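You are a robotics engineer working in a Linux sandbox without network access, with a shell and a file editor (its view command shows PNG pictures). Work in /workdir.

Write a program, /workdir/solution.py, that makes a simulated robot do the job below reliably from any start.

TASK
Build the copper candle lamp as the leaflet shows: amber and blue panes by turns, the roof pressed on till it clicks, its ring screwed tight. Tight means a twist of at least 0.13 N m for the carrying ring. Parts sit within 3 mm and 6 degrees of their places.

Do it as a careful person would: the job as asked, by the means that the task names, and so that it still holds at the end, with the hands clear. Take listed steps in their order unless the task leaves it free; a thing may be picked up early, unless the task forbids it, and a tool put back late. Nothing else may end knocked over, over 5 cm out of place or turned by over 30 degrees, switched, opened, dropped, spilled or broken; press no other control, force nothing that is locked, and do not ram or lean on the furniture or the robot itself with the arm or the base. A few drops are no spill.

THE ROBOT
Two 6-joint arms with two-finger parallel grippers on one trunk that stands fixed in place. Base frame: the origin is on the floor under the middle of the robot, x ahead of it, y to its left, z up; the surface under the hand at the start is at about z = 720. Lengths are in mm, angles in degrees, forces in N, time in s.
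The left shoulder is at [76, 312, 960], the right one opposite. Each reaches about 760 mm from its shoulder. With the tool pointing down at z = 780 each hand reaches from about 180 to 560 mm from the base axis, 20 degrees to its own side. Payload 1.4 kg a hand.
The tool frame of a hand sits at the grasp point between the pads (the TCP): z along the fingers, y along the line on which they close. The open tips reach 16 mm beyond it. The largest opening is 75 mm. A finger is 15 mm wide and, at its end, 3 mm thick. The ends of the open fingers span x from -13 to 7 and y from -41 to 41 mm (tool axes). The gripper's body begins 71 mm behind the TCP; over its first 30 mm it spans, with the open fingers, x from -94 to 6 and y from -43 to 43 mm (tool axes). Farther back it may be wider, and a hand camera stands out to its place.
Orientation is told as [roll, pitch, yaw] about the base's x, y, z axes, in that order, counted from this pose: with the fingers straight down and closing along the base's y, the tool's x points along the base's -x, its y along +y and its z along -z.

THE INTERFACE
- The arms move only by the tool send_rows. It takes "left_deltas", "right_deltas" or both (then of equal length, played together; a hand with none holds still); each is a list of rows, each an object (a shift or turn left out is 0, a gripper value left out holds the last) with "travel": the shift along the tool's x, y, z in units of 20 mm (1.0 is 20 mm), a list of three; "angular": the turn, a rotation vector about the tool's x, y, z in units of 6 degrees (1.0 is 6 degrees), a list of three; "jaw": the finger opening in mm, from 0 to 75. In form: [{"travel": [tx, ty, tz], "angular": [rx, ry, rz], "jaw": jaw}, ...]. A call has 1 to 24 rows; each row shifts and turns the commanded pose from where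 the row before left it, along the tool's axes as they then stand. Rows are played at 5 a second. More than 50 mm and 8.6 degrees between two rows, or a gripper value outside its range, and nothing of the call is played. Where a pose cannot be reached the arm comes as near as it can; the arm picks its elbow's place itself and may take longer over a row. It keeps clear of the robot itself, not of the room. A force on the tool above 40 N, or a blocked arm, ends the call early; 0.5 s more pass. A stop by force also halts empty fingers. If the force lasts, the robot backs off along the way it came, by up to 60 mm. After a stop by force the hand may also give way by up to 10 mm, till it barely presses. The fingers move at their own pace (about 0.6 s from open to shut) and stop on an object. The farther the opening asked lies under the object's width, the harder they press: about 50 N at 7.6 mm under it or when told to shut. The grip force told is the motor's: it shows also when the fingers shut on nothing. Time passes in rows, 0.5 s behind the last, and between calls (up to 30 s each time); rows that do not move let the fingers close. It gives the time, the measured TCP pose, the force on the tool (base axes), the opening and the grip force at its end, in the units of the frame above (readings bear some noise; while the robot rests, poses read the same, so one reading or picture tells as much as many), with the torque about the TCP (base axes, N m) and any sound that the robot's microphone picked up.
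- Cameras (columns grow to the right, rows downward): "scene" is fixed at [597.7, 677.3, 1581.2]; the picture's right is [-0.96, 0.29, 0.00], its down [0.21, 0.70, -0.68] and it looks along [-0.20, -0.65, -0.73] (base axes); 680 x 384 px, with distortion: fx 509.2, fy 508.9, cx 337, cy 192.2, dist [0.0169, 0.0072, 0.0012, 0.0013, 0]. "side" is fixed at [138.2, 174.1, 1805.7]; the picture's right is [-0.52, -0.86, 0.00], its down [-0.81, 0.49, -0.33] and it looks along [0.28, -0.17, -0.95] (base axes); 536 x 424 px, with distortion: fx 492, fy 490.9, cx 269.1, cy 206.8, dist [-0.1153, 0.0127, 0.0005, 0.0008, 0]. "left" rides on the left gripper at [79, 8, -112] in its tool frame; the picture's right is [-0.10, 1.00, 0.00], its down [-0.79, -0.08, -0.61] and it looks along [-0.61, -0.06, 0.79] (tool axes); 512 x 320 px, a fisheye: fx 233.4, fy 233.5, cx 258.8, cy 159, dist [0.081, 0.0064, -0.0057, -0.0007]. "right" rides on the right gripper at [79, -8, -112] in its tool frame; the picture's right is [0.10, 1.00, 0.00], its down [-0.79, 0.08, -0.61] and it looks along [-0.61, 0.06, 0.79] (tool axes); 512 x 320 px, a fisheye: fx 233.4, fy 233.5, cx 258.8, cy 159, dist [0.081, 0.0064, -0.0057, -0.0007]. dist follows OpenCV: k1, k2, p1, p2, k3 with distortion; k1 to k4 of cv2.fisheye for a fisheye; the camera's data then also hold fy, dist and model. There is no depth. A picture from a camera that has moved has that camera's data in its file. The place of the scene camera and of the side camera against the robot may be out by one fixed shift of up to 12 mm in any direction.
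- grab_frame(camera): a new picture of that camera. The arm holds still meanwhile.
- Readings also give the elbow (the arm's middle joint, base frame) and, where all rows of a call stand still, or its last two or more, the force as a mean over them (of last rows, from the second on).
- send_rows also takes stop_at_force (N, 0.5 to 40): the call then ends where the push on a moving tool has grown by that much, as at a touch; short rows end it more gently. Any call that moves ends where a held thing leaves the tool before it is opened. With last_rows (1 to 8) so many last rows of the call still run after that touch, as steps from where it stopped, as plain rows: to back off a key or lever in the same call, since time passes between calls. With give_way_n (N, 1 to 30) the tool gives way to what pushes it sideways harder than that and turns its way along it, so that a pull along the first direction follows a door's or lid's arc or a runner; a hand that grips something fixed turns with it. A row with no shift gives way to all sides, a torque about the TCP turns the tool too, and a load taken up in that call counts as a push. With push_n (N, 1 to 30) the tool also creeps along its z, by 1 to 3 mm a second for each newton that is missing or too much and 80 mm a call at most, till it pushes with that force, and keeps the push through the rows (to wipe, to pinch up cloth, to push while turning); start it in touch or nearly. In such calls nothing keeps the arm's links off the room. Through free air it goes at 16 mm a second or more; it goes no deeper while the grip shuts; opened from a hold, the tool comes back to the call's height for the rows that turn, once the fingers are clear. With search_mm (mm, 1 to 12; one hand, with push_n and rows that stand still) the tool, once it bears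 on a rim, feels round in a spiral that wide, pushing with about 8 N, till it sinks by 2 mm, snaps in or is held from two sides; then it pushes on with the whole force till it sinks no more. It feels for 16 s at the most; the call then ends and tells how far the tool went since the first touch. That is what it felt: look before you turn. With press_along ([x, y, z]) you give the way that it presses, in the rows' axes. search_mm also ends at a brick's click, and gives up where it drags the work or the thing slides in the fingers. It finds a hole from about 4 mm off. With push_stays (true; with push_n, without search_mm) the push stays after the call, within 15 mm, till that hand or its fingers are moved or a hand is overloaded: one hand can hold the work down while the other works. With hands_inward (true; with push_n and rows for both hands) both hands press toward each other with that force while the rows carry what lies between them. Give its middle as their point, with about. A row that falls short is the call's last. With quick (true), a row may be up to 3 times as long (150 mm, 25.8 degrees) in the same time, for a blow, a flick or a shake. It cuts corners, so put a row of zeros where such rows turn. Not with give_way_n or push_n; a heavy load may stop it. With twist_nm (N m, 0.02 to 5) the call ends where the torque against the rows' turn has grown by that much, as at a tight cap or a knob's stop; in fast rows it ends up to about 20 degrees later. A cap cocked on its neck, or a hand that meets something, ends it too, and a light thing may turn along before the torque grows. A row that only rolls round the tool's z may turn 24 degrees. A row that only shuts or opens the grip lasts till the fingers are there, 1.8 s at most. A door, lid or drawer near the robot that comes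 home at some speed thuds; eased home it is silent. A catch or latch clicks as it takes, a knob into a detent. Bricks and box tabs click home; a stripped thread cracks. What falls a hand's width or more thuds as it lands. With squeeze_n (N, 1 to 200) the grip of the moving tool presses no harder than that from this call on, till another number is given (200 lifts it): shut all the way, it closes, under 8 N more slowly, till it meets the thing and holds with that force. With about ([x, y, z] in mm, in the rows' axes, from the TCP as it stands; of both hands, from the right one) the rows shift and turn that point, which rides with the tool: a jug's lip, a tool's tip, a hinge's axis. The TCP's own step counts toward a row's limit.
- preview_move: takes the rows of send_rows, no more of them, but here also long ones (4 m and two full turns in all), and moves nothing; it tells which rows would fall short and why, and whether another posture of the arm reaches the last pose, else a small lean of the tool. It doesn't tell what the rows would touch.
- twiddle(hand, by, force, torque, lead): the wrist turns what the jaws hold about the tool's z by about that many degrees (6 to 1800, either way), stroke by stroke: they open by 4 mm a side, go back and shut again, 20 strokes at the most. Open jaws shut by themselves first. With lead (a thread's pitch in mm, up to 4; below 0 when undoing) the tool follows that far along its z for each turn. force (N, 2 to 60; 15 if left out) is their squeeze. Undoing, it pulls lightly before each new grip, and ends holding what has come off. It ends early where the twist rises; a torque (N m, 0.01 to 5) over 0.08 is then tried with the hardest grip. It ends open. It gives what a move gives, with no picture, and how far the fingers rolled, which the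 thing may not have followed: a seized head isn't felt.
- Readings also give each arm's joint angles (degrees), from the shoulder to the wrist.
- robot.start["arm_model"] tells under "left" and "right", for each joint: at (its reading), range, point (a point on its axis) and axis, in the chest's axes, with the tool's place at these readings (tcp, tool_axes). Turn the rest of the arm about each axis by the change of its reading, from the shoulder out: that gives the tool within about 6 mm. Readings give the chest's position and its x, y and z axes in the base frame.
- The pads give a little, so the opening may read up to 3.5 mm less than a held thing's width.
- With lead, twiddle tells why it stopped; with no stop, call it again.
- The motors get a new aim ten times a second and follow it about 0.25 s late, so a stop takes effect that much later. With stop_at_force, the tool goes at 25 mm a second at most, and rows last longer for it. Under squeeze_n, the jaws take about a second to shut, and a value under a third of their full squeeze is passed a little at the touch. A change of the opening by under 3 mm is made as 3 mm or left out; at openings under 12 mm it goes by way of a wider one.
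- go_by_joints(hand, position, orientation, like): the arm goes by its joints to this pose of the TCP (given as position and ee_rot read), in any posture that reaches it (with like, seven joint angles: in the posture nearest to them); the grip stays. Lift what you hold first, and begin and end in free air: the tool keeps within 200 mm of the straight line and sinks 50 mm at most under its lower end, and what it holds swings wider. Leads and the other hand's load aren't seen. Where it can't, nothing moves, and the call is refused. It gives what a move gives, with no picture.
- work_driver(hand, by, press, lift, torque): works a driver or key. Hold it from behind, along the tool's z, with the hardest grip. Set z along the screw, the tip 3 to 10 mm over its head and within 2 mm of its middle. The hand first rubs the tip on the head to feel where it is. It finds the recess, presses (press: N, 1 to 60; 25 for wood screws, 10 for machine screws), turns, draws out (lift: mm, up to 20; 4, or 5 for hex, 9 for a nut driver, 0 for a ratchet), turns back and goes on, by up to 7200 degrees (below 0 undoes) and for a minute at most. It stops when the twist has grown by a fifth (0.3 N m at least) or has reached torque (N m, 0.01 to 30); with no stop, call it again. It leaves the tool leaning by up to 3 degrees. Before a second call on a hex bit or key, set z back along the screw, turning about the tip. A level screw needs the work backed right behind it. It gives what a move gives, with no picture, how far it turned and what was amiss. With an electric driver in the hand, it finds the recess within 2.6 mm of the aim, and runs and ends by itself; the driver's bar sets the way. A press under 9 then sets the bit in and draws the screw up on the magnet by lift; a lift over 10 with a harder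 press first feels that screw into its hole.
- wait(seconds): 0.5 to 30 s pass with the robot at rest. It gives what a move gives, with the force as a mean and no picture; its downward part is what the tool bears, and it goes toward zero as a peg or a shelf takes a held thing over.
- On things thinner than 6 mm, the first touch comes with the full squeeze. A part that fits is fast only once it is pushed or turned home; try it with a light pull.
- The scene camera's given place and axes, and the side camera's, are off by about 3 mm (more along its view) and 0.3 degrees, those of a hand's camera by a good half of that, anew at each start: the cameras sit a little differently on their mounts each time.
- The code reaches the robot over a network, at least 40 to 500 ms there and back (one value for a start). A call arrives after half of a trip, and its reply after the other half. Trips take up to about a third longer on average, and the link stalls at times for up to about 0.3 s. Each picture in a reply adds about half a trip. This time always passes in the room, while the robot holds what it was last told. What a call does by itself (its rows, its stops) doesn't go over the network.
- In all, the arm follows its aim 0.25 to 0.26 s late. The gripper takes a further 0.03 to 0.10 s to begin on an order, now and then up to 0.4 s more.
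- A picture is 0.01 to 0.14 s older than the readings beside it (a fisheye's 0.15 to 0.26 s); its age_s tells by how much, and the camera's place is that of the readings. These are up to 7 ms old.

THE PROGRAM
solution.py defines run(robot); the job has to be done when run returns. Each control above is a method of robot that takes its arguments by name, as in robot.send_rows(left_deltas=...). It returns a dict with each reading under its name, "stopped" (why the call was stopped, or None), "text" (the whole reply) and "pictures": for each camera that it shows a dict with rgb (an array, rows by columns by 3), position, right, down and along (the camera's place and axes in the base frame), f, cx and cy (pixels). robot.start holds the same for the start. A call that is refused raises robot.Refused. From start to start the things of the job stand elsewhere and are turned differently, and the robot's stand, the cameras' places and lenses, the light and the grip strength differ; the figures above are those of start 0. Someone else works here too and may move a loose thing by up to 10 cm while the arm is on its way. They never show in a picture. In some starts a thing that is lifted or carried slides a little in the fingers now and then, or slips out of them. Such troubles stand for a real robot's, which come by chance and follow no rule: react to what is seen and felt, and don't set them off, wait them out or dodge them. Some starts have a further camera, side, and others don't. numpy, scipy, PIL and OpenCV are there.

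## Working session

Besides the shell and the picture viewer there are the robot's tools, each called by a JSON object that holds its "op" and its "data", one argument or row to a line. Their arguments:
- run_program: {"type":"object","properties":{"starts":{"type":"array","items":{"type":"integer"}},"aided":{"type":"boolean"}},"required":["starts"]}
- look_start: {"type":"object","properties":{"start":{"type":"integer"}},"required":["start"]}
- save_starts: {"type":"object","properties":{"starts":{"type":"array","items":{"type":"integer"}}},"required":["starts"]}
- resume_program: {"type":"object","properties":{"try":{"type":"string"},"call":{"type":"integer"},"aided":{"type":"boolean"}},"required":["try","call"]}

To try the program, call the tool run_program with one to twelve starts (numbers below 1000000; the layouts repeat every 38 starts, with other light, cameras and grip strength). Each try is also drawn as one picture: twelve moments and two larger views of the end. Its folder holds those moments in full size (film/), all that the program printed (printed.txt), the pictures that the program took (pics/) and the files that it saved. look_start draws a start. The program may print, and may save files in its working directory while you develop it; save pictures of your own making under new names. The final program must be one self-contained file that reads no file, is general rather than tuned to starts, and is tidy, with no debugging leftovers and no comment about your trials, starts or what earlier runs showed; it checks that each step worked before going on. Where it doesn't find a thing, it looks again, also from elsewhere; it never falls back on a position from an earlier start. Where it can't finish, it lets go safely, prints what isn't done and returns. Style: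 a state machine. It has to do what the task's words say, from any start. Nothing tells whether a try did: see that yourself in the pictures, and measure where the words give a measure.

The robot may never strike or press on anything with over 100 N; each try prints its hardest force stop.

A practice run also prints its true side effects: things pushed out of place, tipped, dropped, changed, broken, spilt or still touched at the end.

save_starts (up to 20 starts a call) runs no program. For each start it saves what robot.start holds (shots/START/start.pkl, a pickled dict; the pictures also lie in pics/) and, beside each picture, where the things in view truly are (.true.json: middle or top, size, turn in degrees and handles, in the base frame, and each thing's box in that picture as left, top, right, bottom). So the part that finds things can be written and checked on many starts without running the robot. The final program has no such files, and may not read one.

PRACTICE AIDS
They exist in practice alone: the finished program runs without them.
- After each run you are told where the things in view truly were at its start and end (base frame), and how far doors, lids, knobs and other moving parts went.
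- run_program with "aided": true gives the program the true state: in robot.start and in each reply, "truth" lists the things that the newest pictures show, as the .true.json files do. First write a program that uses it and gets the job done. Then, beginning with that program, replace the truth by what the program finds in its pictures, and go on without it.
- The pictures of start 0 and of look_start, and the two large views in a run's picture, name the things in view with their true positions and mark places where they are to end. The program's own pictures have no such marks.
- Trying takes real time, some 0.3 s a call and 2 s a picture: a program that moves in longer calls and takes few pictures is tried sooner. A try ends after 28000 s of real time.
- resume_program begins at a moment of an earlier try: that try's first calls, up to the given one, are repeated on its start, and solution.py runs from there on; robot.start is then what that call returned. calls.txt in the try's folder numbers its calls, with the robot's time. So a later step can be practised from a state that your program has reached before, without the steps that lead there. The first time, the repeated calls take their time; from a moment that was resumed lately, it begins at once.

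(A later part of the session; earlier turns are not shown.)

```bash
cd /workdir && cat src/a_geometry.py src/b_shapes.py
```

```text
"""Builds the copper candle lamp: frame, holder, candle, panes, roof, carrying ring.

The parts are found and measured by fitting their outlines to the hand cameras' pictures.
Every look at the frame also refines the arms' calibration.  Lengths are in mm, angles in
degrees; poses are 4 x 4 matrices in the base frame unless their name says otherwise.
"""
import collections
import copy
import itertools

import cv2
import numpy as np
from scipy.spatial.distance import cdist
from scipy.spatial.transform import Rotation

TABLE = 720.0
UP = np.array([0.0, 0.0, 1.0])


class Trouble(Exception):
    """A step did not go as it should."""


# ---------------------------------------------------------------- geometry

def pose(rotation=None, at=(0, 0, 0)):
    matrix = np.eye(4)
    if rotation is not None:
        matrix[:3, :3] = rotation
    matrix[:3, 3] = at
    return matrix


def shift(x=0.0, y=0.0, z=0.0):
    return pose(at=(x, y, z))


def turn(x=0.0, y=0.0, z=0.0):
    return pose(cv2.Rodrigues(np.radians([float(x), float(y), float(z)]))[0])


def inverse(matrix):
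    return pose(matrix[:3, :3].T, -matrix[:3, :3].T @ matrix[:3, 3])


def apply(matrix, points):
    return np.asarray(points, float) @ matrix[:3, :3].T + matrix[:3, 3]


def turn_vector(matrix):
    return Rotation.from_matrix(matrix[:3, :3]).as_rotvec(degrees=True)


def turn_about(point, vector):
    return shift(*point) @ turn(*vector) @ shift(*-np.asarray(point, float))


def gap(a, b):
    """Distance and angle between two poses."""
    cosine = (np.sum(a[:3, :3] * b[:3, :3]) - 1) / 2
    return np.linalg.norm(a[:3, 3] - b[:3, 3]), np.degrees(np.arccos(np.clip(cosine, -1, 1)))


def between(a, b, share):
    rotation = a @ turn(*turn_vector(inverse(a) @ b) * share)
    return pose(rotation[:3, :3], a[:3, 3] + share * (b[:3, 3] - a[:3, 3]))


def bearing(vector):
    return np.degrees(np.arctan2(vector[1], vector[0]))


def tilt(matrix):
    return np.degrees(np.arccos(np.clip(matrix[2, 2], -1, 1)))


def wrap(angle, period=360.0):
    return (angle + period / 2) % period - period / 2


def unit(vector):
    return vector / (np.linalg.norm(vector, axis=-1, keepdims=True) + 1e-9)


def ramp(value, zero, one):
    return np.clip((value - zero) / (one - zero), 0, 1)


def tool_pose(at, yaw, lean):
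    """Fingers down, then leant so that they point toward the bearing yaw."""
    return shift(*at) @ turn(z=yaw) @ turn(y=180 - lean)


# ---------------------------------------------------------------- arm kinematics

SHOULDER = {"left": np.array([60.0, 300.0, 960.0]), "right": np.array([60.0, -300.0, 960.0])}
SHOULDER_OFFSET, UPPER_ARM, FOREARM, FOREARM_BEND, WRIST_LINK = 20.0, 264.0, 252.25, 13.76, 74.0
WRIST_IN_TOOL = np.array([-44.0, 0.0, -166.3])
HEADING_PLAY = 0.13
JOINT_LOW = np.array([-148.0, -88.0, 24.0, -88.0, -88.0, -118.0])
JOINT_HIGH = np.array([148.0, 118.0, 175.0, 88.0, 88.0, 118.0])


def arm_chain(side, joints):
    """Shoulder, elbow and both wrist points, and the tool's pose."""
    heading, upper, elbow, pitch, sideways, roll = np.radians(joints)
    out = np.array([np.cos(heading), np.sin(heading), 0.0])
    across = np.array([-out[1], out[0], 0.0])
    slope = upper + elbow + pitch
    angles = np.array([np.pi / 2, upper, upper + elbow - np.radians(FOREARM_BEND), slope])
    ways = np.outer(np.sin(angles), out) + np.outer(np.cos(angles), UP)
    lengths = np.array([[SHOULDER_OFFSET], [UPPER_ARM], [FOREARM], [WRIST_LINK]])
    points = SHOULDER[side] + np.cumsum(lengths * ways, axis=0)
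    z = np.cos(sideways) * ways[3] + np.sin(sideways) * across
    x0 = np.cos(slope) * out - np.sin(slope) * UP
    y0 = np.cos(sideways) * across - np.sin(sideways) * ways[3]
    axes = np.array([np.cos(roll) * x0 + np.sin(roll) * y0, np.cos(roll) * y0 - np.sin(roll) * x0, z]).T
    return points, pose(axes, points[3] - axes @ WRIST_IN_TOOL)


def forward(side, joints):
    return arm_chain(side, joints)[1]


def solve_joints(side, tool):
    """Joint angles for a tool pose; a pose out of reach gives a straight elbow."""
    wrist = apply(tool, WRIST_IN_TOOL) - SHOULDER[side]
    heading = np.arctan2(wrist[1], wrist[0])
    out = np.array([np.cos(heading), np.sin(heading), 0.0])
    across = np.array([-out[1], out[0], 0.0])
    x, z = tool[:3, 0], tool[:3, 2]
    slope = np.arctan2(z @ out, z[2]) % (2 * np.pi)
    sideways = np.arcsin(np.clip(z @ across, -1, 1))
    far = wrist @ out - SHOULDER_OFFSET - WRIST_LINK * np.sin(slope)
    high = wrist[2] - WRIST_LINK * np.cos(slope)
    span = np.hypot(far, high)
    cosine = (UPPER_ARM ** 2 + span ** 2 - FOREARM ** 2) / (2 * UPPER_ARM * span)
    upper = np.arctan2(far, high) - np.arccos(np.clip(cosine, -1, 1))
    fore = np.arctan2(far - UPPER_ARM * np.sin(upper), high - UPPER_ARM * np.cos(upper))
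    elbow = fore - upper + np.radians(FOREARM_BEND)
    x0 = np.cos(slope) * out - np.sin(slope) * UP
    y0 = np.cos(sideways) * across - np.sin(sideways) * (np.sin(slope) * out + np.cos(slope) * UP)
    return np.degrees([heading, upper, elbow, slope - upper - elbow, sideways, np.arctan2(x @ y0, x @ x0)])


def joint_margin(joints):
    return min((joints - JOINT_LOW).min(), (JOINT_HIGH - joints).min())


def sag(joints):
    """How far the wrist joints yield under the hand's own weight."""
    slope, sideways = np.radians([joints[1:4].sum(), joints[4]])
    return np.array([0, 0, 0, 1.1 * np.sin(slope), -1.0 * np.sin(sideways), 0])


def read_pose(reply, side):
    axes = Rotation.from_euler("xyz", reply[side + "_ee_rot"], degrees=True).as_matrix()
    return pose(axes @ np.diag([-1.0, 1.0, -1.0]), reply[side + "_position"])


def picture_pose(picture):
    u, _, vt = np.linalg.svd(np.array([picture["right"], picture["down"], picture["along"]]).T)
    return pose(u @ vt, picture["position"])


class Calibration:
    """Kalman filter over each arm's joint offsets and camera mount, and the frame's place."""

    ARM_SPREAD = [0.5, 0.7, 0.7, 2.8, 0.7, 2.6, 0.2, 0.2, 0.2, 1.2, 1.2, 1.5]
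    ARM_NOISE = [0.2, 0.2, 0.2, 0.9, 0.9, 0.9]
    FIRST = {"left": 0, "right": 12}
    PLACE = slice(24, 27)

    def __init__(self, start):
        self.state, self.known = np.zeros(27), set()
        self.covariance = np.diag(np.square(self.ARM_SPREAD * 2 + [100.0] * 3))
        self.given_mount = {side: inverse(read_pose(start, side)) @ picture_pose(start["pictures"][side])
                            for side in SHOULDER}

    def errors(self, side, state=None):
        return (self.state if state is None else state)[self.FIRST[side]:][:12]

    def tool(self, side, joints, state=None):
        return forward(side, joints + self.errors(side, state)[:6] + sag(joints))

    def joints_for(self, side, tool):
        joints = solve_joints(side, tool) - self.errors(side)[:6]
        return joints - sag(joints)

    def mount(self, side, state=None):
        errors = self.errors(side, state)
        return shift(*errors[9:]) @ self.given_mount[side] @ turn(*errors[6:9])

    def frame(self, state=None):
        x, y, yaw = (self.state if state is None else state)[self.PLACE]
        return shift(x, y, TABLE) @ turn(z=yaw)

    def loosen_frame(self, spread, new_pose=None):
        self.covariance[self.PLACE, self.PLACE] += np.eye(3) * spread ** 2
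        if new_pose is not None:
            self.state[self.PLACE] = new_pose[0, 3], new_pose[1, 3], bearing(new_pose[:3, 0])

    def learn(self, view, sighting):
        """Takes in a free fit of the frame; tells whether it agreed with what is known."""
        seen = inverse(view.camera) @ sighting.pose
        seen = seen @ turn(z=60 * round((self.state[26] - bearing(sighting.pose[:3, 0])) / 60))
        middle = FRAME.centre

        def misfit(state):
            placed = self.tool(view.side, view.joints, state) @ self.mount(view.side, state) @ seen
            frame = self.frame(state)
            return np.r_[turn_vector(placed @ inverse(frame)), apply(placed, middle) - apply(frame, middle)]

        lever = np.eye(6)
        lever[3:, :3] = np.cross(np.eye(3), apply(sighting.pose, middle) - view.tool[:3, 3]).T * np.pi / 180
        noise = sighting.covariance + lever @ np.diag(np.square(self.ARM_NOISE)) @ lever.T
        state = self.state
        for _ in range(2):
            residual = misfit(state)
            slope = np.array([misfit(state + step) - residual for step in np.eye(27) * 1e-3]).T * 1e3
            surprise = residual + slope @ (self.state - state)
            weight = np.linalg.inv(slope @ self.covariance @ slope.T + noise)
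            gain = self.covariance @ slope.T @ weight
            state = self.state - gain @ surprise
        if surprise @ weight @ surprise > 40:
            return False
        self.state = state
        self.known.add(view.side)
        self.covariance -= gain @ slope @ self.covariance
        return True


# ---------------------------------------------------------------- colours

def hue_saturation_value(image):
    return cv2.split(cv2.cvtColor(np.ascontiguousarray(image, np.float32), cv2.COLOR_RGB2HSV))


def copper(image):
    hue, saturation, value = hue_saturation_value(image)
    hue = wrap(hue)
    return ramp(hue, -8, 2) * ramp(hue, 29, 23) * ramp(saturation, 0.2, 0.4) * ramp(value, 0.05, 0.12)


def brass(image):
    hue, saturation, value = hue_saturation_value(image)
    return ramp(hue, 26, 34) * ramp(hue, 62, 54) * ramp(saturation, 0.3, 0.55) * ramp(value, 0.05, 0.12)


def wax(image):
    red, green, blue_ = np.moveaxis(image, -1, 0) + 0.02
    yellow = np.log((red + 2 * green) / (3 * blue_))
    likeness = ramp(yellow, 0.015, 0.1) + ramp(green, 1.06, 1.25) * ramp(yellow, -0.02, 0.03)
    return np.minimum(likeness, 1) * ramp(yellow, 0.36, 0.26) * ramp(green, 0.5, 0.65) * ramp(red / green, 1.3, 1.2)


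def wax_or_white(image):
    _, saturation, value = hue_saturation_value(image)
    return 0.6 * wax(image) + 0.4 * ramp(saturation, 0.4, 0.25) * ramp(value, 0.4, 1.3)


def amber(image):
    return ramp(image[..., 1] - image[..., 2], -0.6, 0.6) * 2 - 1


def blue(image):
    return -amber(image)


def gripper_black(image):
    _, saturation, value = hue_saturation_value(image)
    return ramp(value, 0.62, 0.45) * np.maximum(ramp(saturation, 0.4, 0.3), ramp(value, 0.12, 0.05))


# ---------------------------------------------------------------- shapes of the parts

def disc(radius, z, corners=24):
    angles = np.arange(corners) * 2 * np.pi / corners
    return np.c_[radius * np.cos(angles), radius * np.sin(angles), np.full(corners, z)]


def lathed(*profile):
    return np.vstack([disc(radius, z) for radius, z in profile])


def hexagonal(*profile):
    return np.vstack([disc(apothem / np.cos(np.pi / 6), z, 6) for apothem, z in profile])


def lattice(xs, ys, zs):
    return np.array(list(itertools.product(xs, ys, zs)), float)


def cylinder(radius, low, high, x=0.0, y=0.0):
    return [x, y, (low + high) / 2, 0, 0, (high - low) / 2, radius]


def block(xs, ys, zs):
    return [*np.mean([xs, ys, zs], axis=1), *np.ptp([xs, ys, zs], axis=1) / 2, 0]


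def solid_distances(local, solids):
    """Signed distances of points (solid, point, xyz) to boxes with rounded upright edges."""
    beyond = np.abs(local - solids[:, None, :3]) - solids[:, None, 3:6]
    x, y, z = beyond[..., 0], beyond[..., 1], beyond[..., 2]
    flat = np.hypot(np.maximum(x, 0), np.maximum(y, 0)) + np.minimum(np.maximum(x, y), 0) - solids[:, None, 6]
    return np.hypot(np.maximum(flat, 0), np.maximum(z, 0)) + np.minimum(np.maximum(flat, z), 0)


class Shape:
    """A part as convex pieces (for its outline) and as solids (for keeping clear of it).

    rests are the ways in which it can lie on the table, each with its period in yaw.
    core are points inside it; halo are points in the free air beside it.
    """

    def __init__(self, colour, pieces, solids, rests=(), core=(UP,), halo=(UP,)):
        self.colour, self.pieces, self.solids, self.rests = colour, pieces, np.array(solids, float), rests
        self.edge_colour = wax_or_white if colour is wax else colour
        self.core, self.halo = np.vstack(core), np.vstack(halo)
        corners = np.vstack(pieces)
        self.centre = (corners.min(0) + corners.max(0)) / 2
        self.height = corners[:, 2].max()
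        self.hull = corners[np.unique(np.round(corners / 6), axis=0, return_index=True)[1]]


POST_RADIUS, POST_TOP, SLOT_APOTHEM, FLOOR_HEIGHT = 60.4, 119.7, 53.6, 20.0
HOLDER_HEIGHT, CANDLE_HEIGHT, KNOB_TOP, STUD_TOP = 46.0, 56.0, 82.6, 91.0
EYE_CENTRE, EYE_RADIUS, EYE_WIRE, COLLAR_HEIGHT = 31.0, 16.7, 2.8, 12.0
PANE_WIDTH, PANE_HEIGHT, RACK_FLOOR, RACK_TOP = 53.0, 98.0, 8.0, 24.0
STANDING = np.eye(4)


def frame_shape():
    section = [(66.5, 0), (61.2, 9.2), (54.2, 5.2), (54.2, -5.2), (61.2, -9.2)]
    post = np.array([(x, y, z) for x, y in section for z in (5, POST_TOP)])
    pieces = [hexagonal((68, 0), (68, 3.8), (58.5, 16)), hexagonal((55.7, 1), (55.7, 32))]
    pieces += [apply(turn(z=60 * k), post) for k in range(6)]
    solids = [cylinder(76, 0, 12), cylinder(65, 0, 32)]
    solids += [cylinder(9, 0, POST_TOP, x, y) for x, y, _ in disc(POST_RADIUS, 0, 6)]
    core = [disc(POST_RADIUS, z, 6) for z in (48, 72, 96, 112)] + [disc(60, 8, 12), disc(25, 16, 6)]
    halo = [disc(92, 0, 18)] + [apply(turn(z=30), disc(64, z, 6)) for z in (96, 112)]
    return Shape(copper, pieces, solids, [(STANDING, 60)], core, halo)


def roof_shape():
    pieces = [hexagonal((60.6, 0), (60.6, 10)), hexagonal((69, 9.5), (69, 10.7), (46.7, 22.7)),
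              hexagonal((46.7, 10), (46.7, 34.5), (34, 51.1), (7.8, 65.1)), lathed((13.8, 50), (13.8, KNOB_TOP))]
    solids = [cylinder(78, 0, 14), cylinder(62, 0, 24), cylinder(51, 0, 42), cylinder(35, 0, 56),
              cylinder(14, 0, KNOB_TOP), cylinder(3, 0, STUD_TOP)]
    core = [disc(70, 10, 6), disc(58, 16, 12), disc(40, 32, 6), disc(20, 48, 6), disc(4, 72, 3)]
    halo = [apply(turn(z=30), disc(79, 10, 6)), disc(90, 10, 18)]
    return Shape(copper, pieces, solids, [(STANDING, 60)], core, halo)


def holder_shape():
    pieces = [lathed((19, 0), (19, 7), (6.5, 13)), lathed((6.5, 7), (6.5, 25)), lathed((15, 23.5), (15, HOLDER_HEIGHT))]
    lying = shift(z=19) @ turn(y=96)
    core = [disc(13, 4, 6), disc(10, 28, 4), disc(11, 40, 6)]
    return Shape(brass, pieces, [cylinder(19, 0, 12), cylinder(15, 0, HOLDER_HEIGHT)], [(STANDING, 1), (lying, 360)],
                 core, [disc(30, 0, 10), disc(26, 44, 10), disc(1, 60, 2)])


def candle_shape():
    lying = shift(z=11) @ turn(y=90)
    core = [disc(5, z, 4) for z in (8, 20, 32, 48)]
    halo = [disc(20, z, 8) for z in (0, 28, 56)] + [disc(1, 76, 2)]
    return Shape(wax, [lathed((11, 0), (11, CANDLE_HEIGHT))], [cylinder(11, 0, 61)], [(STANDING, 1), (lying, 180)],
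                 core, halo)


def ring_shape():
    def circle(radius, corners):
        return apply(shift(z=EYE_CENTRE) @ turn(x=90), disc(radius, 0, corners))

    wire = apply(shift(x=EYE_RADIUS) @ turn(x=90), disc(EYE_WIRE, 0, 10))
    link = np.vstack([wire, apply(turn(z=20), wire)])
    pieces = [lathed((11, 0), (11, COLLAR_HEIGHT))]
    pieces += [apply(shift(z=EYE_CENTRE) @ turn(x=90) @ turn(z=20 * k), link) for k in range(18)]
    solids = [cylinder(11, 0, COLLAR_HEIGHT), block((-19, 19), (-3, 3), (COLLAR_HEIGHT, 50))]
    lying = shift(z=13.2) @ turn(x=102)
    core = [circle(EYE_RADIUS, 12), disc(6, 3, 4), disc(6, 9, 4)]
    halo = [circle(5, 6), circle(27, 12)[:7], lattice((-19, 19), (0,), (0, 6)), lattice((-6, 6), (0,), (-10,))]
    return Shape(brass, pieces, solids, [(lying, 360), (STANDING, 180)], core, halo)


def pane_shape(colour):
    half = PANE_WIDTH / 2
    sheet = lattice((-1.5, 1.5), (-half, half), (0, PANE_HEIGHT))
    lying = shift(z=1.5) @ turn(y=90)
    core = [lattice((0,), (-21, 0, 21), (24, 48, 72, 90))]
    halo = [lattice((0,), (-33, 33), (24, 48, 72, 90)), lattice((0,), (-21, 0, 21), (106,))]
    shape = Shape(colour, [sheet], [block((-1.5, 1.5), (-half, half), (0, PANE_HEIGHT))],
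                  [(shift(z=RACK_FLOOR), 180), (lying, 180)], core, halo)
    shape.hull = lattice((0,), np.linspace(-half, half, 5), np.linspace(0, PANE_HEIGHT, 6))
    return shape


FRAME, ROOF, HOLDER, CANDLE, RING = frame_shape(), roof_shape(), holder_shape(), candle_shape(), ring_shape()
PANE = {"amber": pane_shape(amber), "blue": pane_shape(blue)}
RACK = Shape(None, [lattice((-70, 70), (-85, 85), (0, RACK_TOP))], [block((-70, 70), (-85, 85), (0, RACK_TOP))])
RACK_SLOTS = {f"{colour} pane {row + 2}": shift(50 * row, 43 * side * (1 if row else -1), RACK_FLOOR)
              for colour, side in (("amber", -1), ("blue", 1)) for row in (-1, 0, 1)}


def filled_rack_shape(slots):
    """The rack is recognised by the blue panes in it."""
    pane = PANE["blue"]
    sheet = lattice((-1.5, 1.5), (-PANE_WIDTH / 2, PANE_WIDTH / 2), (RACK_TOP - RACK_FLOOR, PANE_HEIGHT))
    return Shape(blue, [apply(slot, sheet) for slot in slots], [], [(STANDING, 360)],
                 [apply(slot, pane.core) for slot in slots], [apply(slot, pane.halo) for slot in slots])


SHAPES = {"frame": FRAME, "roof": ROOF, "holder": HOLDER, "candle": CANDLE, "ring": RING, "rack": RACK,
          **{name: PANE[name.split()[0]] for name in RACK_SLOTS}}
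```

```bash
cd /workdir && cat src/c_vision.py src/d_motion.py
```

```text
# ---------------------------------------------------------------- seeing

EDGE_BIAS = 0.3
ON_TABLE = (0.4, 0.4, 15, 15, 15, 1.2)
FREE = (8, 8, 8, 30, 30, 30)


def sample(image, pixels, border=cv2.BORDER_REPLICATE):
    pixels = pixels.astype(np.float32)
    return cv2.remap(image, pixels[..., 0], pixels[..., 1], cv2.INTER_LINEAR, borderMode=border)


def local_grey(rgb):
    """The colour that the grey table has in each part of a picture."""
    small = cv2.resize(rgb, None, fx=0.25, fy=0.25, interpolation=cv2.INTER_AREA).astype(np.float32) + 1
    top = small.max(2)
    pale = (top > 80) & (top < 245) & (np.ptp(small, axis=2) < 0.35 * top)
    usual = np.median(small[pale], axis=0) if pale.sum() > 200 else np.full(3, 150, np.float32)
    grey = usual
    for tolerance, blur in ((0.2, 14), (0.12, 8), (0.07, 6), (0.05, 5)):
        ratio = np.log(small / grey)
        weight = pale * np.exp(-(np.ptp(ratio, axis=2) / tolerance) ** 2 - (ratio.mean(2) / 0.25) ** 2)
        sums = cv2.GaussianBlur(np.dstack([small * weight[..., None], weight]), (0, 0), blur)
        grey = (sums[..., :3] + 0.02 * grey) / (sums[..., 3:] + 0.02)
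    brightness = grey.mean(2, keepdims=True) / usual.mean()
    return cv2.resize(grey * np.clip(brightness, 0.85, 1.25) / brightness, rgb.shape[1::-1])


class View:
    """A hand camera's picture, scaled so that the grey table is 1 in each colour."""

    def __init__(self, side, picture, calibration, play=0.0):
        self.side, self.calibration = side, calibration
        self.focal = np.array([picture["f"], picture["fy"]])
        self.middle = np.array([picture["cx"], picture["cy"]])
        self.distortion = picture["dist"]
        self.joints = solve_joints(side, picture_pose(picture) @ inverse(calibration.given_mount[side]))
        self.joints[0] -= play
        self.image = picture["rgb"].astype(np.float32) / local_grey(picture["rgb"])
        self.unhidden = 1 - cv2.dilate(cv2.medianBlur(gripper_black(self.image), 5), np.ones((3, 3)))

    @property
    def tool(self):
        return self.calibration.tool(self.side, self.joints)

    @property
    def camera(self):
        return self.tool @ self.calibration.mount(self.side)

    def pixels(self, local):
        """Where points given in the camera's own frame show in the picture."""
        radius = np.hypot(local[..., 0], local[..., 1]) + 1e-9
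        angle = np.minimum(np.arctan2(radius, local[..., 2]), 1.4)
        bent = angle * (1 + angle ** 2 * np.polyval(self.distortion[::-1], angle ** 2))
        return local[..., :2] * (bent / radius)[..., None] * self.focal + self.middle

    def without(self, things):
        """The same view, with the places where these things show counted as hidden."""
        mask, to_camera = np.zeros(self.unhidden.shape, np.uint8), inverse(self.camera)
        for thing in things:
            for piece in thing.shape.pieces:
                hull = cv2.convexHull(self.pixels(apply(to_camera @ thing.pose, piece)).astype(np.float32))
                cv2.fillConvexPoly(mask, np.round(hull).astype(np.int32), 1)
        view = copy.copy(self)
        view.unhidden = self.unhidden * (1 - cv2.dilate(mask, np.ones((5, 5))))
        return view

    def shown(self, pixels):
        """How far pixels lie in the picture and clear of the gripper."""
        return sample(self.unhidden, pixels.reshape(-1, 1, 2), cv2.BORDER_CONSTANT)[:, 0]


def silhouette(pieces, step=2.5, focal=466.0):
    """Points on the outline of convex pieces (camera frame), and the outline's direction there."""
    axis = unit(np.vstack(pieces).mean(0))
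    right = unit(np.cross([0, 1, 0], axis))
    facing = np.array([right, np.cross(axis, right), axis]).T

    def flatten(points):
        local = points @ facing
        return np.clip(focal * local[:, :2] / np.maximum(local[:, 2:], 5), -1200, 1200)

    flats = [flatten(piece) for piece in pieces]
    corner = np.vstack(flats).min(0) - 8
    mask = np.zeros((np.vstack(flats).max(0) + 9 - corner).astype(int)[::-1], np.uint8)
    starts, ends = [], []
    for piece, flat in zip(pieces, flats):
        order = cv2.convexHull(flat.astype(np.float32), returnPoints=False)[:, 0]
        cv2.fillConvexPoly(mask, np.round((flat[order] - corner) * 16).astype(np.int32), 1, shift=4)
        starts.append(piece[order])
        ends.append(piece[np.roll(order, -1)])
    starts, ends = np.vstack(starts), np.vstack(ends)
    sides = flatten(ends) - flatten(starts)
    run = np.r_[0, np.cumsum(np.linalg.norm(sides, axis=1))]
    marks = np.arange(step, run[-1], 2 * step)
    side = np.searchsorted(run, marks) - 1
    share = ((marks - run[side]) / np.diff(run)[side])[:, None]
    points = starts[side] + share * (ends - starts)[side]
    outward = unit(sides[side])[:, ::-1] * [1, -1]
    outer = np.ones(len(points), bool)
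    for away in (2, 5):
        column, row = np.round(flatten(points) + away * outward - corner).astype(int).T
        outer &= mask[row, column] == 0
    return points[outer], unit(ends - starts)[side][outer]


def nearest_edges(view, colour, pixels, normals, reach):
    """Offsets along the normals to where the colour ends, and how distinct those edges are."""
    offsets = np.arange(-reach - 2.5, reach + 2.6, 0.5)
    line = pixels[:, None] + offsets[:, None] * normals[:, None]
    along = (normals[:, ::-1] * [1, -1])[:, None]
    profile = (2 * sample(view.image, line) + sample(view.image, line + along) + sample(view.image, line - along)) / 4
    share = colour(profile)
    slope = np.linalg.norm(profile[:, 6:-4] - profile[:, 4:-6], axis=2)
    offsets = offsets[5:-5]
    score = slope * np.clip(share[:, 1:-9] - share[:, 10:], 0, 1) * (1 - gripper_black(profile[:, 10:]))
    score *= np.exp(-0.5 * (offsets / (0.9 * reach)) ** 2)
    rows, peak = np.arange(len(pixels))[:, None], score.argmax(1)
    for _ in range(3):
        peak = np.clip(peak, 1, len(offsets) - 2)
        before, at, after = slope[rows, peak[:, None] + [-1, 0, 1]].T
        summit = offsets[peak] + 0.5 * np.clip(0.5 * (before - after) / np.minimum(before - 2 * at + after, -1e-6), -1, 1)
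        peak = peak + np.argmax([before, at, after], axis=0) - 1
    return summit + EDGE_BIAS, ramp(score.max(1), 0.01, 0.04)


class Sighting:
    """A shape's pose, fitted to its outline in one view, starting from a guess.

    spread tells how sure the guess is: turns about and shifts along the given axes.
    support counts the outline's points that lie on an edge, match is their share of the visible ones,
    and shown is the share of the outline that is visible.
    """

    def __init__(self, view, shape, guess, spread, reaches=(6, 4, 3, 2, 2), axes=STANDING):
        self.view, self.shape, self.pose = view, shape, guess
        self.match = self.shown = self.support = 0.0
        both = np.kron(np.eye(2), axes[:3, :3])
        prior = both @ np.diag(np.array(spread, float) ** -2) @ both.T
        self.covariance = np.linalg.inv(prior)
        camera, centre, change = view.camera, apply(guess, shape.centre), np.zeros(6)
        for reach in reaches:
            local = inverse(camera) @ self.pose
            points, ways = silhouette([apply(local, piece) for piece in shape.pieces])
            if len(points) < 8:
                return
            pixels = view.pixels(points)
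            flow = np.stack([view.pixels(points + step) - pixels for step in np.eye(3) * 0.01], axis=2) * 100
            normals = unit(np.einsum("nij,nj->ni", flow, ways))[:, ::-1] * [1, -1]
            offsets, distinct = nearest_edges(view, shape.edge_colour, pixels, normals, reach)
            shown = view.shown(pixels + 3 * normals) * view.shown(pixels - normals)
            push = np.einsum("ni,nij->nj", normals, flow) @ camera[:3, :3].T
            slope = np.c_[np.cross(apply(camera, points) - centre - change[3:], push) * np.pi / 180, push]
            step = np.zeros(6)
            for scale in np.maximum(0.5, reach / np.array([2, 4, 6, 8])):
                weight = distinct * shown / (1 + ((offsets - slope @ step) / scale) ** 2) ** 2 / max(scale, 0.7) ** 2
                information = slope.T @ (slope * weight[:, None]) + prior
                step = np.linalg.solve(information, slope.T @ (weight * offsets) - prior @ change)
            change += step
            self.pose = shift(*change[3:]) @ turn_about(centre, change[:3]) @ guess
        self.covariance = np.linalg.inv(information)
        self.pixels, self.on_edge = pixels, distinct * shown * (np.abs(offsets - slope @ step) < 1)
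        self.shown, self.support = shown.mean(), self.on_edge.sum()
        self.match = self.support / (shown.sum() + 5)


def propose(views, shape, rests, low, high, step, count, allowed=None):
    """The resting poses between two corners of the table that best fill a shape with its colour."""
    pad, layer_height = int(130 / step), 6.0
    xs, ys = (np.arange(a - pad * step, b + pad * step, step) for a, b in zip(low, high))
    floor = np.stack(np.meshgrid(xs, ys, [TABLE], indexing="ij"), axis=-1)[:, :, 0]
    maps = [(view, inverse(view.camera), np.dstack([np.maximum(shape.colour(view.image), 0) * view.unhidden, view.unhidden]))
            for view in views]
    layers = {}

    def filled(points):
        total = 0
        for i, j, k in np.round(points / [step, step, layer_height]).astype(int):
            if k not in layers:
                sums = sum(sample(image, view.pixels(apply(to_camera, floor + UP * k * layer_height)), cv2.BORDER_CONSTANT)
                           for view, to_camera, image in maps)
                layers[k] = (sums[..., 0] + 0.05) / (sums[..., 1] + 0.2)
            total = total + layers[k][pad + i:len(xs) - pad + i, pad + j:len(ys) - pad + j]
        return total / len(points)

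    poses = [shift(*-apply(turn(z=yaw) @ rest, shape.centre)[:2]) @ turn(z=yaw) @ rest
             for rest, period in rests for yaw in range(0, period, 10)]
    scores = np.array([filled(apply(each, shape.core)) - filled(apply(each, shape.halo)) for each in poses])
    spots = floor[pad:-pad, pad:-pad]
    best, which = scores.max(0), scores.argmax(0)
    if allowed:
        best[~allowed(spots.reshape(-1, 3)).reshape(best.shape)] = 0
    found = []
    while len(found) < count and best.max() > 0.08:
        cell = np.unravel_index(best.argmax(), best.shape)
        found.append((best[cell], shift(*spots[cell]) @ poses[which[cell]]))
        best[np.linalg.norm(spots - spots[cell], axis=2) < 20] = 0
    return found


# ---------------------------------------------------------------- keeping clear

FINGER_EDGE = [(16, -8), (8, -15), (0, -22), (-10, -30), (-20, -40), (-30, -52), (-40, -70), (-50, -94)]
FINGER = np.array([(x, y, z) for z, back in FINGER_EDGE for y in (0, 3 + 0.28 * (16 - z))
                   for x in np.linspace(back, 6, int((6 - back) / 11) + 2)])
HAND_BODY = np.vstack([np.c_[lattice(np.linspace(-78, -10, 4), np.linspace(-30, 30, 4), (-80,)), np.full(16, 18)],
                       [(-44, 0, -115, 32), (-44, 0, -145, 32), (10, 0, -110, 22), (45, 0, -115, 22),
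                        (80, -10, -120, 24), (80, 10, -120, 24)]])
OPEN = 75.0
TRAIL = 2.0


def solids_gauge(groups):
    """A function that gives each point's distance to the nearest of some (pose, solids) groups."""
    frames = np.array([inverse(where) for where, solids in groups for _ in solids])
    solids = np.vstack([solids for _, solids in groups])
    turns, shifts = frames[:, :3, :3].transpose(0, 2, 1), frames[:, None, :3, 3]
    return lambda points: solid_distances(points @ turns + shifts, solids).min(0)


class Thing:
    """A shape at a place, which counts from the thing that it sits in, if any."""

    def __init__(self, shape, place, parent=None):
        self.shape, self.place, self.parent = shape, place, parent

    @property
    def pose(self):
        return self.parent.pose @ self.place if self.parent else self.place

    @pose.setter
    def pose(self, where):
        self.place = inverse(self.parent.pose) @ where if self.parent else where

    @property
    def centre(self):
        return apply(self.pose, self.shape.centre)


class Room:
    """What is known to stand on the table, and the bounds of the space that is known to be free."""

    def __init__(self):
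        self.things = {}
        self.right, self.left, self.back = -305.0, 400.0, 560.0
        self.top = TABLE + POST_TOP + 10

    def widen_to_things(self):
        for thing in self.things.values():
            outline = apply(thing.pose, thing.shape.hull)
            self.right = min(self.right, thing.centre[1] - 85, outline[:, 1].min() - 15)
            self.left = max(self.left, outline[:, 1].max() + 80)
            self.back = max(self.back, outline[:, 0].max())
        self.top = TABLE

    def gauge(self, ignore=(), extra=()):
        """A function that gives each point's distance to the nearest obstacle."""
        fixed = [block((170, 2000), (-2000, self.right), (0, 2000)), block((-500, 160), (-450, 450), (0, 895)),
                 block((180, 2000), (self.left, 2000), (0, TABLE + 160))]
        if "table" not in ignore:
            fixed.append(block((170, 2000), (-2000, 2000), (0, self.top)))
        leaflet = shift(self.back, 0, TABLE) @ turn(y=33)
        groups = [(np.eye(4), fixed), (leaflet, [block((0, 500), (-2000, 2000), (-50, 340))])]
        things = [thing for name, thing in self.things.items() if name not in ignore] + list(extra)
        groups += [(thing.pose, thing.shape.solids) for thing in things]
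        return solids_gauge(groups)


class Arm:
    """One arm, commanded in calibrated poses.

    The first joint has play: play is how far its motor stands ahead of the arm, lead how far it is aimed ahead.
    """

    def __init__(self, job, side):
        self.job, self.side = job, side
        self.held = self.held_name = None
        self.play = self.lead = 0.0
        self.aim_joints = self.joints

    def reading(self, name):
        return self.job.reply[f"{self.side}_{name}"]

    @property
    def joints(self):
        joints = solve_joints(self.side, read_pose(self.job.reply, self.side))
        joints[0] -= self.play
        return joints

    @property
    def pose(self):
        return self.job.calibration.tool(self.side, self.joints)

    @property
    def aim(self):
        return self.job.calibration.tool(self.side, self.aim_joints)

    @property
    def other(self):
        return self.job.arms["left" if self.side == "right" else "right"]

    def joints_for(self, tool):
        return self.job.calibration.joints_for(self.side, tool)

    def margin(self, *tools):
        return min(joint_margin(self.joints_for(tool)) for tool in tools)

    def spheres(self, joints, opening, load):
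        """Centres and radii of spheres that cover the arm, the hand and a load given in the tool's frame."""
        links, tool = arm_chain(self.side, joints + self.job.calibration.errors(self.side)[:6] + sag(joints))
        finger = FINGER + [0, opening / 2, 0]
        bare = [finger, finger * [1, -1, 1]] + ([apply(load.place, load.shape.hull)] if load else [])
        bare = np.vstack(bare)
        links = np.vstack([np.linspace(links[0], links[1], 5)[2:], np.linspace(links[1], links[2], 8)[1:], links[3:]])
        return (np.vstack([links, apply(tool, np.vstack([HAND_BODY[:, :3], bare]))]),
                np.r_[np.full(len(links), 34.0), HAND_BODY[:, 3], np.zeros(len(bare))])

    def gauge(self, opening=None, load=None, ignore=(), extra=()):
        """A function that gives the free space round the arm at given joint angles."""
        opening = self.reading("opening") if opening is None else opening
        distances = self.job.room.gauge(ignore, extra)
        other = self.other
        centres, radii = other.spheres(other.joints, other.reading("opening"), other.held)
        keep = (radii > 0) | (np.arange(len(radii)) % 5 == 0)
        centres, radii = centres[keep], radii[keep]

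        def free_space(joints):
            points, sizes = self.spheres(joints, opening, load)
            room = (distances(points) - sizes).min()
            return room if "arm" in ignore else min(room, (cdist(points, centres) - radii - sizes[:, None]).min() - 15)
        return free_space

    # -- moving

    def resume(self):
        """Lets the next move count from where the arm is instead of where it was aimed."""
        self.aim_joints, self.lead = self.joints, self.play

    def follow(self, path, **options):
        """Plays a list of joint angles, one row each; returns why it stopped, if it did."""
        for first in range(0, len(path), 24):
            motors = [self.aim_joints + np.eye(6)[0] * self.lead]
            for joints in path[first:first + 24]:
                if abs(joints[0] - self.aim_joints[0]) > 0.01:
                    self.lead = np.copysign(HEADING_PLAY, joints[0] - self.aim_joints[0])
                self.aim_joints = joints
                motors.append(joints + np.eye(6)[0] * self.lead)
            tools = [forward(self.side, joints) for joints in motors]
            steps = [inverse(a) @ b for a, b in zip(tools, tools[1:])]
            rows = [{"travel": list(step[:3, 3] / 20), "angular": list(turn_vector(step) / 6)} for step in steps]
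            stopped = self.send(rows, [joints[0] for joints in motors], **options)
            if stopped:
                return stopped
        return None

    def send(self, rows, headings=(), **options):
        heading, self.play = self.joints[0], 0.0
        self.job.reply = self.job.robot.send_rows(**{self.side + "_deltas": rows}, **options)
        stopped, motor = self.job.reply["stopped"], self.joints[0]
        for passed in [] if stopped else [each for each in headings if abs(each - motor) > 0.5]:
            heading = np.clip(heading, passed - HEADING_PLAY, passed + HEADING_PLAY)
        self.play = np.clip(motor - heading, -HEADING_PLAY, HEADING_PLAY)
        if stopped:
            self.resume()
            self.other.resume()
        return stopped

    def glide(self, *goals, speed=60.0, spin=25.0, rest=0, **options):
        """Moves on straight lines from the last aim through the goals."""
        path, last = [], self.aim
        for goal in goals:
            length, angle = gap(last, goal)
            count = int(np.ceil(max(5 * length / speed, 5 * angle / spin, 1)))
            path += [self.joints_for(between(last, goal, (k + 1) / count)) for k in range(count)]
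            last = goal
        if min(joint_margin(joints) for joints in path) < min(0, joint_margin(self.aim_joints)) - 1.5:
            raise Trouble(f"the {self.side} arm can't reach along its line")
        return self.follow(path + path[-1:] * rest, **options)

    def stretch(self, a, b, step, angle):
        """Joint angles from a to b, with the hand's points at most a step apart."""
        ends = [forward(self.side, a + share * (b - a)) for share in np.linspace(0, 1, 7)]
        length, turned = np.max([gap(p, q) for p, q in zip(ends, ends[1:])], axis=0) * 6.3
        count = int(np.ceil(max(length / step, turned / angle, 1)))
        return [a + (b - a) * (k + 1) / count for k in range(count)]

    def route(self, goal, free_space, wanted=22.0):
        """Corner points (joint angles) of a free way to the goal: straight, or up and over."""
        start, end = self.joints, self.joints_for(goal)
        ends = [(forward(self.side, joints), free_space(joints) - 1.5) for joints in (start, end)]
        verdicts = {}

        def free(joints):
            tool = forward(self.side, joints)
            return free_space(joints) >= min(wanted, *(room + 0.1 * max(sum(gap(tool, at)) - 15, 0) for at, room in ends))

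        def passable(a, b):
            key = (tuple(a), tuple(b))
            if key not in verdicts:
                steps = self.stretch(a, b, 10, 4)
                verdicts[key] = all(free(joints) for joints in steps[::4] + steps)
            return verdicts[key]

        def corners(joints):
            tool = forward(self.side, joints)
            inward = unit((SHOULDER[self.side] - tool[:3, 3]) * [1, 1, 0])
            moves = [up * UP + back * inward + aside * np.cross(UP, inward) for up in (30, 70, 120, 180, 240)
                     for back in (0, 40, 90, 150) for aside in (0, -70, 70)]
            found = [solve_joints(self.side, shift(*move) @ tool) for move in moves]
            return [joints] + [each for each in found if joint_margin(each) > 1.5]

        def length(way):
            return sum(np.linalg.norm((b - a) * [1, 1, 1, 0.5, 0.5, 0.3]) + 3 * np.any(a != b) for a, b in zip(way, way[1:]))

        if passable(start, end):
            return [start, end]
        ways = sorted(([start, a, b, end] for a in corners(start) for b in corners(end)), key=length)
        neutral = np.array([-25.0 * np.sign(SHOULDER[self.side][1]), 0, 85, 70, 0, 0])
        ways = ways[:600] + [[start, a, neutral, b, end] for _, a, b, _ in ways[:600]]
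        for way in ways:
            legs = list(zip(way, way[1:]))
            if all(passable(a, b) for a, b in legs[:1] + legs[:0:-1]):
                return way
        raise Trouble(f"the {self.side} arm finds no free way")

    def travel(self, goal, ignore=()):
        """Goes to a pose by a free way."""
        way = self.route(goal, self.gauge(load=self.held, ignore=ignore))
        step, angle = (22, 6) if self.held else (32, 7.5)
        path = [joints for a, b in zip(way, way[1:]) for joints in self.stretch(a, b, step, angle)]
        self.resume()
        if self.follow(path + path[-1:]):
            raise Trouble(f"the {self.side} arm was stopped on its way")

    def press(self, force, rows=2, **options):
        """Pushes straight down; with search_mm it feels round for the way in."""
        self.send([{}] * rows, push_n=force, press_along=list(-self.pose[2, :3]), **options)
        self.resume()

    def nudge(self, move, speed=45.0):
        """Makes a move (base frame); a short one counts from the aim, which friction holds off the hand."""
        short = gap(move @ self.pose, self.pose)[0] < 10
        if self.glide(between(self.aim, move @ self.aim, 0.7) if short else shift(z=-TRAIL) @ move @ self.pose, speed=speed, rest=2):
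            raise Trouble(f"the {self.side} arm was stopped")

    def jaws(self, opening, squeeze=200):
        self.send([{"jaw": float(opening)}], squeeze_n=squeeze)
        return self.reading("opening")

    # -- looking

    def look(self):
        picture = self.job.robot.grab_frame(camera=self.side)["pictures"][self.side]
        return View(self.side, picture, self.job.calibration, self.play)

    def viewpoints(self, target, distance, yaws=range(-90, 91, 15), leans=(0, 10, 20, 30, 40), ignore=()):
        """Free poses from which the camera sees a point beside the fingers; yaws count from the arm's own line."""
        free_space = self.gauge(load=self.held, ignore=ignore)
        line = bearing(target - SHOULDER[self.side])
        in_tool = self.job.calibration.mount(self.side)[:3, 3] + distance * np.array([-0.35, 0.0, 0.937])
        tools = [tool_pose(target, line + yaw, lean) @ shift(*-in_tool) for yaw, lean in itertools.product(yaws, leans)]
        return [tool for tool in tools if self.margin(tool) > 3 and free_space(self.joints_for(tool)) > 20]
```

```bash
cd /workdir && cat src/e_scout.py
```

```text
# ---------------------------------------------------------------- finding the things

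SURVEY_POSES = ((250, 200, -15, 0), (330, 140, 15, 15), (340, 170, -40, 15), (280, 30, -70, 5), (370, 40, -10, 20))
TABLE_CORNERS = np.array([(190.0, -490.0), (730.0, 420.0)])
JUST_GRIPPED = (0.5, 0.5, 0.5, 1.5, 2, 1.5)
FROM_OTHER_HAND = (1.5, 1.5, 1.5, 4, 4, 4)
UNMOVED = (0.05,) * 6
SLIPPED = (0.7, 6, 0.7, 5, 1, 5)
IN_RACK = (1, 1.5, 3, 4, 4, 1.2)
SURE = 0.3


class Lost(Trouble):
    """A thing is not where it was thought to be."""

    def __init__(self, name):
        super().__init__(f"the {name} is not where it was")
        self.name = name


class Scout:
    """Finds the things on the table and keeps the room's record of them up to date."""

    def __init__(self, job):
        self.job, self.calibration, self.things = job, job.calibration, job.room.things
        self.front = None

    def others(self, name):
        return [thing for other, thing in self.things.items() if other != name]

    def survey_views(self):
        views = []
        for arm in self.job.arms.values():
            self.job.park(arm.other)
            sign = np.sign(SHOULDER[arm.side][1])
            for x, y, yaw, lean in SURVEY_POSES:
                arm.travel(tool_pose((x, y * sign, 1000), yaw * sign, lean))
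                views.append(arm.look())
        return views

    def close_view(self, target, earlier, arms, distance=220):
        """A view of a point, as unlike the earlier ones as can be; None if no arm gets one."""
        def novelty(choice):
            arm, tool = choice
            return min([gap(tool, view.tool)[1] for view in earlier if view.side == arm.side],
                       default=90 - gap(tool, arm.pose)[1] / 2) - gap(tool, arm.pose)[0] / 50

        for far in (distance, distance + 60, distance + 130):
            choices = [(arm, tool) for arm in arms for tool in arm.viewpoints(target, far)]
            if choices:
                arm, tool = max(choices, key=novelty)
                self.job.park(arm.other)
                arm.travel(tool)
                return arm.look()
        return None

    @staticmethod
    def whole_frame(view, near, span):
        """The frame's pose from one view alone, if nearly all of it shows."""
        guesses = propose([view], FRAME, FRAME.rests, near[:2] - span, near[:2] + span, 6, 3)
        sightings = [Sighting(view, FRAME, guess, FREE, (10, 7, 5, 3, 2, 2)) for _, guess in guesses]
        sightings = [each for each in sightings if each.match > 0.6 and each.shown > 0.55 and tilt(each.pose) < 12]
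        return max(sightings, key=lambda each: each.match * each.shown, default=None)

    def learn_from(self, view):
        sighting = self.whole_frame(view, self.calibration.frame()[:3, 3], 130)
        if sighting and gap(sighting.pose, self.calibration.frame())[0] > 25 and view.side in self.calibration.known:
            self.calibration.loosen_frame(50, sighting.pose)
        return bool(sighting) and self.calibration.learn(view, sighting)

    def calibrate(self, views):
        """Calibrates both arms on the frame; returns the further views taken for that."""
        first = [self.whole_frame(view, np.array([450.0, 0.0]), 250) for view in views]
        best = max(filter(None, first), key=lambda each: each.match * each.shown, default=None)
        if not best:
            raise Trouble("the frame is nowhere to be seen")
        self.calibration.loosen_frame(50, best.pose)
        for view in sorted(views, key=lambda view: view is not best.view):
            self.learn_from(view)
        close = []
        for arm in reversed(self.job.arms.values()):
            self.job.park(arm.other)
            for _ in range(5):
                view = self.close_view(apply(self.calibration.frame(), FRAME.centre), close, [arm], 270)
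                if view:
                    close.append(view)
                    self.learn_from(view)
        if len(self.calibration.known) < 2:
            raise Trouble("an arm could not be calibrated")
        self.things["frame"] = Thing(FRAME, self.calibration.frame())
        return close

    def candidates(self, views, name, shape, corners):
        """Scores and sightings of a thing's likely poses, the best first."""
        others = [thing for thing in self.others(name) if thing.parent is not self.things.get(name, False)]
        distances = solids_gauge([(thing.pose, thing.shape.solids) for thing in others])
        clear = -100 if name == "rack" else min(np.ptp(shape.hull, axis=0)[:2]) / 2 - 4
        views = [view.without([] if name == "rack" else others) for view in views]
        found = []
        for rest in shape.rests:
            for score, guess in propose(views, shape, [rest], *corners, 4, 4, lambda spots: distances(spots + 5 * UP) > clear):
                nearest = sorted(views, key=lambda view: gap(view.camera, guess)[0])
                sightings = (Sighting(view, shape, guess, ON_TABLE) for view in nearest)
                sightings = list(itertools.islice((each for each in sightings if each.shown > 0.5), 4))
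                if sightings:
                    best = max(sightings, key=lambda each: each.match * each.shown)
                    found.append((score * np.mean([each.match for each in sightings]), best))
        return sorted(found, key=lambda each: -each[0])

    def find(self, name, views, corners):
        """Finds a thing in the views, adding close ones while in doubt; returns its pose or None."""
        shape = SHAPES[name]
        if name == "rack":
            shape = filled_rack_shape([slot for pane, slot in RACK_SLOTS.items()
                                       if "blue" in pane and (pane not in self.things or self.in_rack(pane))])
        close = []
        for _ in range(4):
            found = self.candidates(views + close, name, shape, corners)
            score, best = found[0] if found else (0, None)
            if score > SURE and (len(found) < 2 or found[1][0] < 0.8 * score or gap(found[1][1].pose, best.pose)[0] < 8):
                return best.pose
            target = apply(best.pose, shape.centre) if best else np.r_[corners.mean(0), TABLE]
            close += filter(None, [self.close_view(target, close, self.job.arms.values())])
        return best.pose if best and best.match > 0.6 else None

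    def in_rack(self, name):
        return self.things[name].parent is self.things["rack"]

    def table_front(self, views):
        """Where the grey table top begins."""
        xs = np.arange(150.0, 480.0, 3.0)
        floor = lattice(xs, np.arange(-220, 300, 8), (TABLE,)).reshape(len(xs), -1, 3)
        greys = seen = 0
        for view in views:
            view = view.without(self.things.values())
            pixels = view.pixels(apply(inverse(view.camera), floor))
            shown = sample(view.unhidden, pixels, cv2.BORDER_CONSTANT)
            greys = greys + (shown * (hue_saturation_value(sample(view.image, pixels))[1] < 0.2)).sum(1)
            seen = seen + shown.sum(1)
        rise = np.convolve(greys / (seen + 1), np.r_[np.ones(5), -np.ones(5)], "valid")
        nearest = min(thing.centre[0] for thing in self.things.values())
        return min(xs[5 + rise.argmax()], nearest) if rise.max() > 1.2 else nearest

    def survey(self):
        views = self.survey_views()
        views += self.calibrate(views)
        for name in ("roof", "rack", "holder", "ring", "candle"):
            where = self.find(name, views, TABLE_CORNERS)
            if where is None:
                raise Trouble(f"the {name} is nowhere to be seen")
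            self.things[name] = Thing(SHAPES[name], where)
            if name == "rack":
                self.things.update({pane: Thing(SHAPES[pane], slot, self.things[name]) for pane, slot in RACK_SLOTS.items()})
        self.front = self.table_front(views)
        self.job.room.widen_to_things()

    def search(self, name):
        """Looks for a thing round its last place, then on the whole table."""
        thing, views = self.things[name], []
        for _ in range(3):
            views += filter(None, [self.close_view(thing.centre, views, self.job.arms.values(), 280)])
        where = self.find(name, views, thing.centre[:2] + [[-130], [130]])
        if where is None:
            where = self.find(name, self.survey_views(), TABLE_CORNERS)
        if where is None:
            raise Trouble(f"the {name} is nowhere to be seen")
        if name == "frame":
            where = where @ turn(z=60 * round((bearing(thing.pose[:3, 0]) - bearing(where[:3, 0])) / 60))
        thing.place, thing.parent = where, None

    def hiding(self, view, name):
        """The things that may stand between the camera and a thing, or share its colour."""
        thing, eye = self.things[name], view.camera[:3, 3]
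        depth = np.linalg.norm(thing.centre - eye)
        found = [other for other in self.others(name) if other is not thing.parent
                 and (np.linalg.norm(other.centre - eye) < depth or other.shape.colour is thing.shape.colour)]
        return found + [arm.held for arm in self.job.arms.values() if arm.held]

    def sight(self, view, name):
        """Brings the record of a thing up to date from a view."""
        thing = self.things[name]
        spread = IN_RACK if thing.parent else ON_TABLE
        sighting = Sighting(view.without(self.hiding(view, name)), thing.shape, thing.pose, spread, (9, 6, 4, 3, 2, 2))
        if sighting.match < 0.45 or sighting.support < 14:
            raise Lost(name)
        thing.pose = sighting.pose
        return sighting

    def sight_held(self, view, arm, spread=UNMOVED):
        """Brings the record of how a part sits in the hand up to date from a view."""
        held = arm.held
        view = view.without([thing for thing in self.things.values() if thing.shape.colour is held.shape.colour is copper])
        kept = Sighting(view, held.shape, held.pose, spread, (4, 3, 2, 2), arm.pose)
        slid = Sighting(view, held.shape, held.pose, SLIPPED, (12, 8, 5, 3, 2, 2), arm.pose)
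        sighting = slid if slid.match > kept.match + 0.25 else kept
        if sighting is slid or spread is not UNMOVED:
            held.pose = sighting.pose
        return sighting
```

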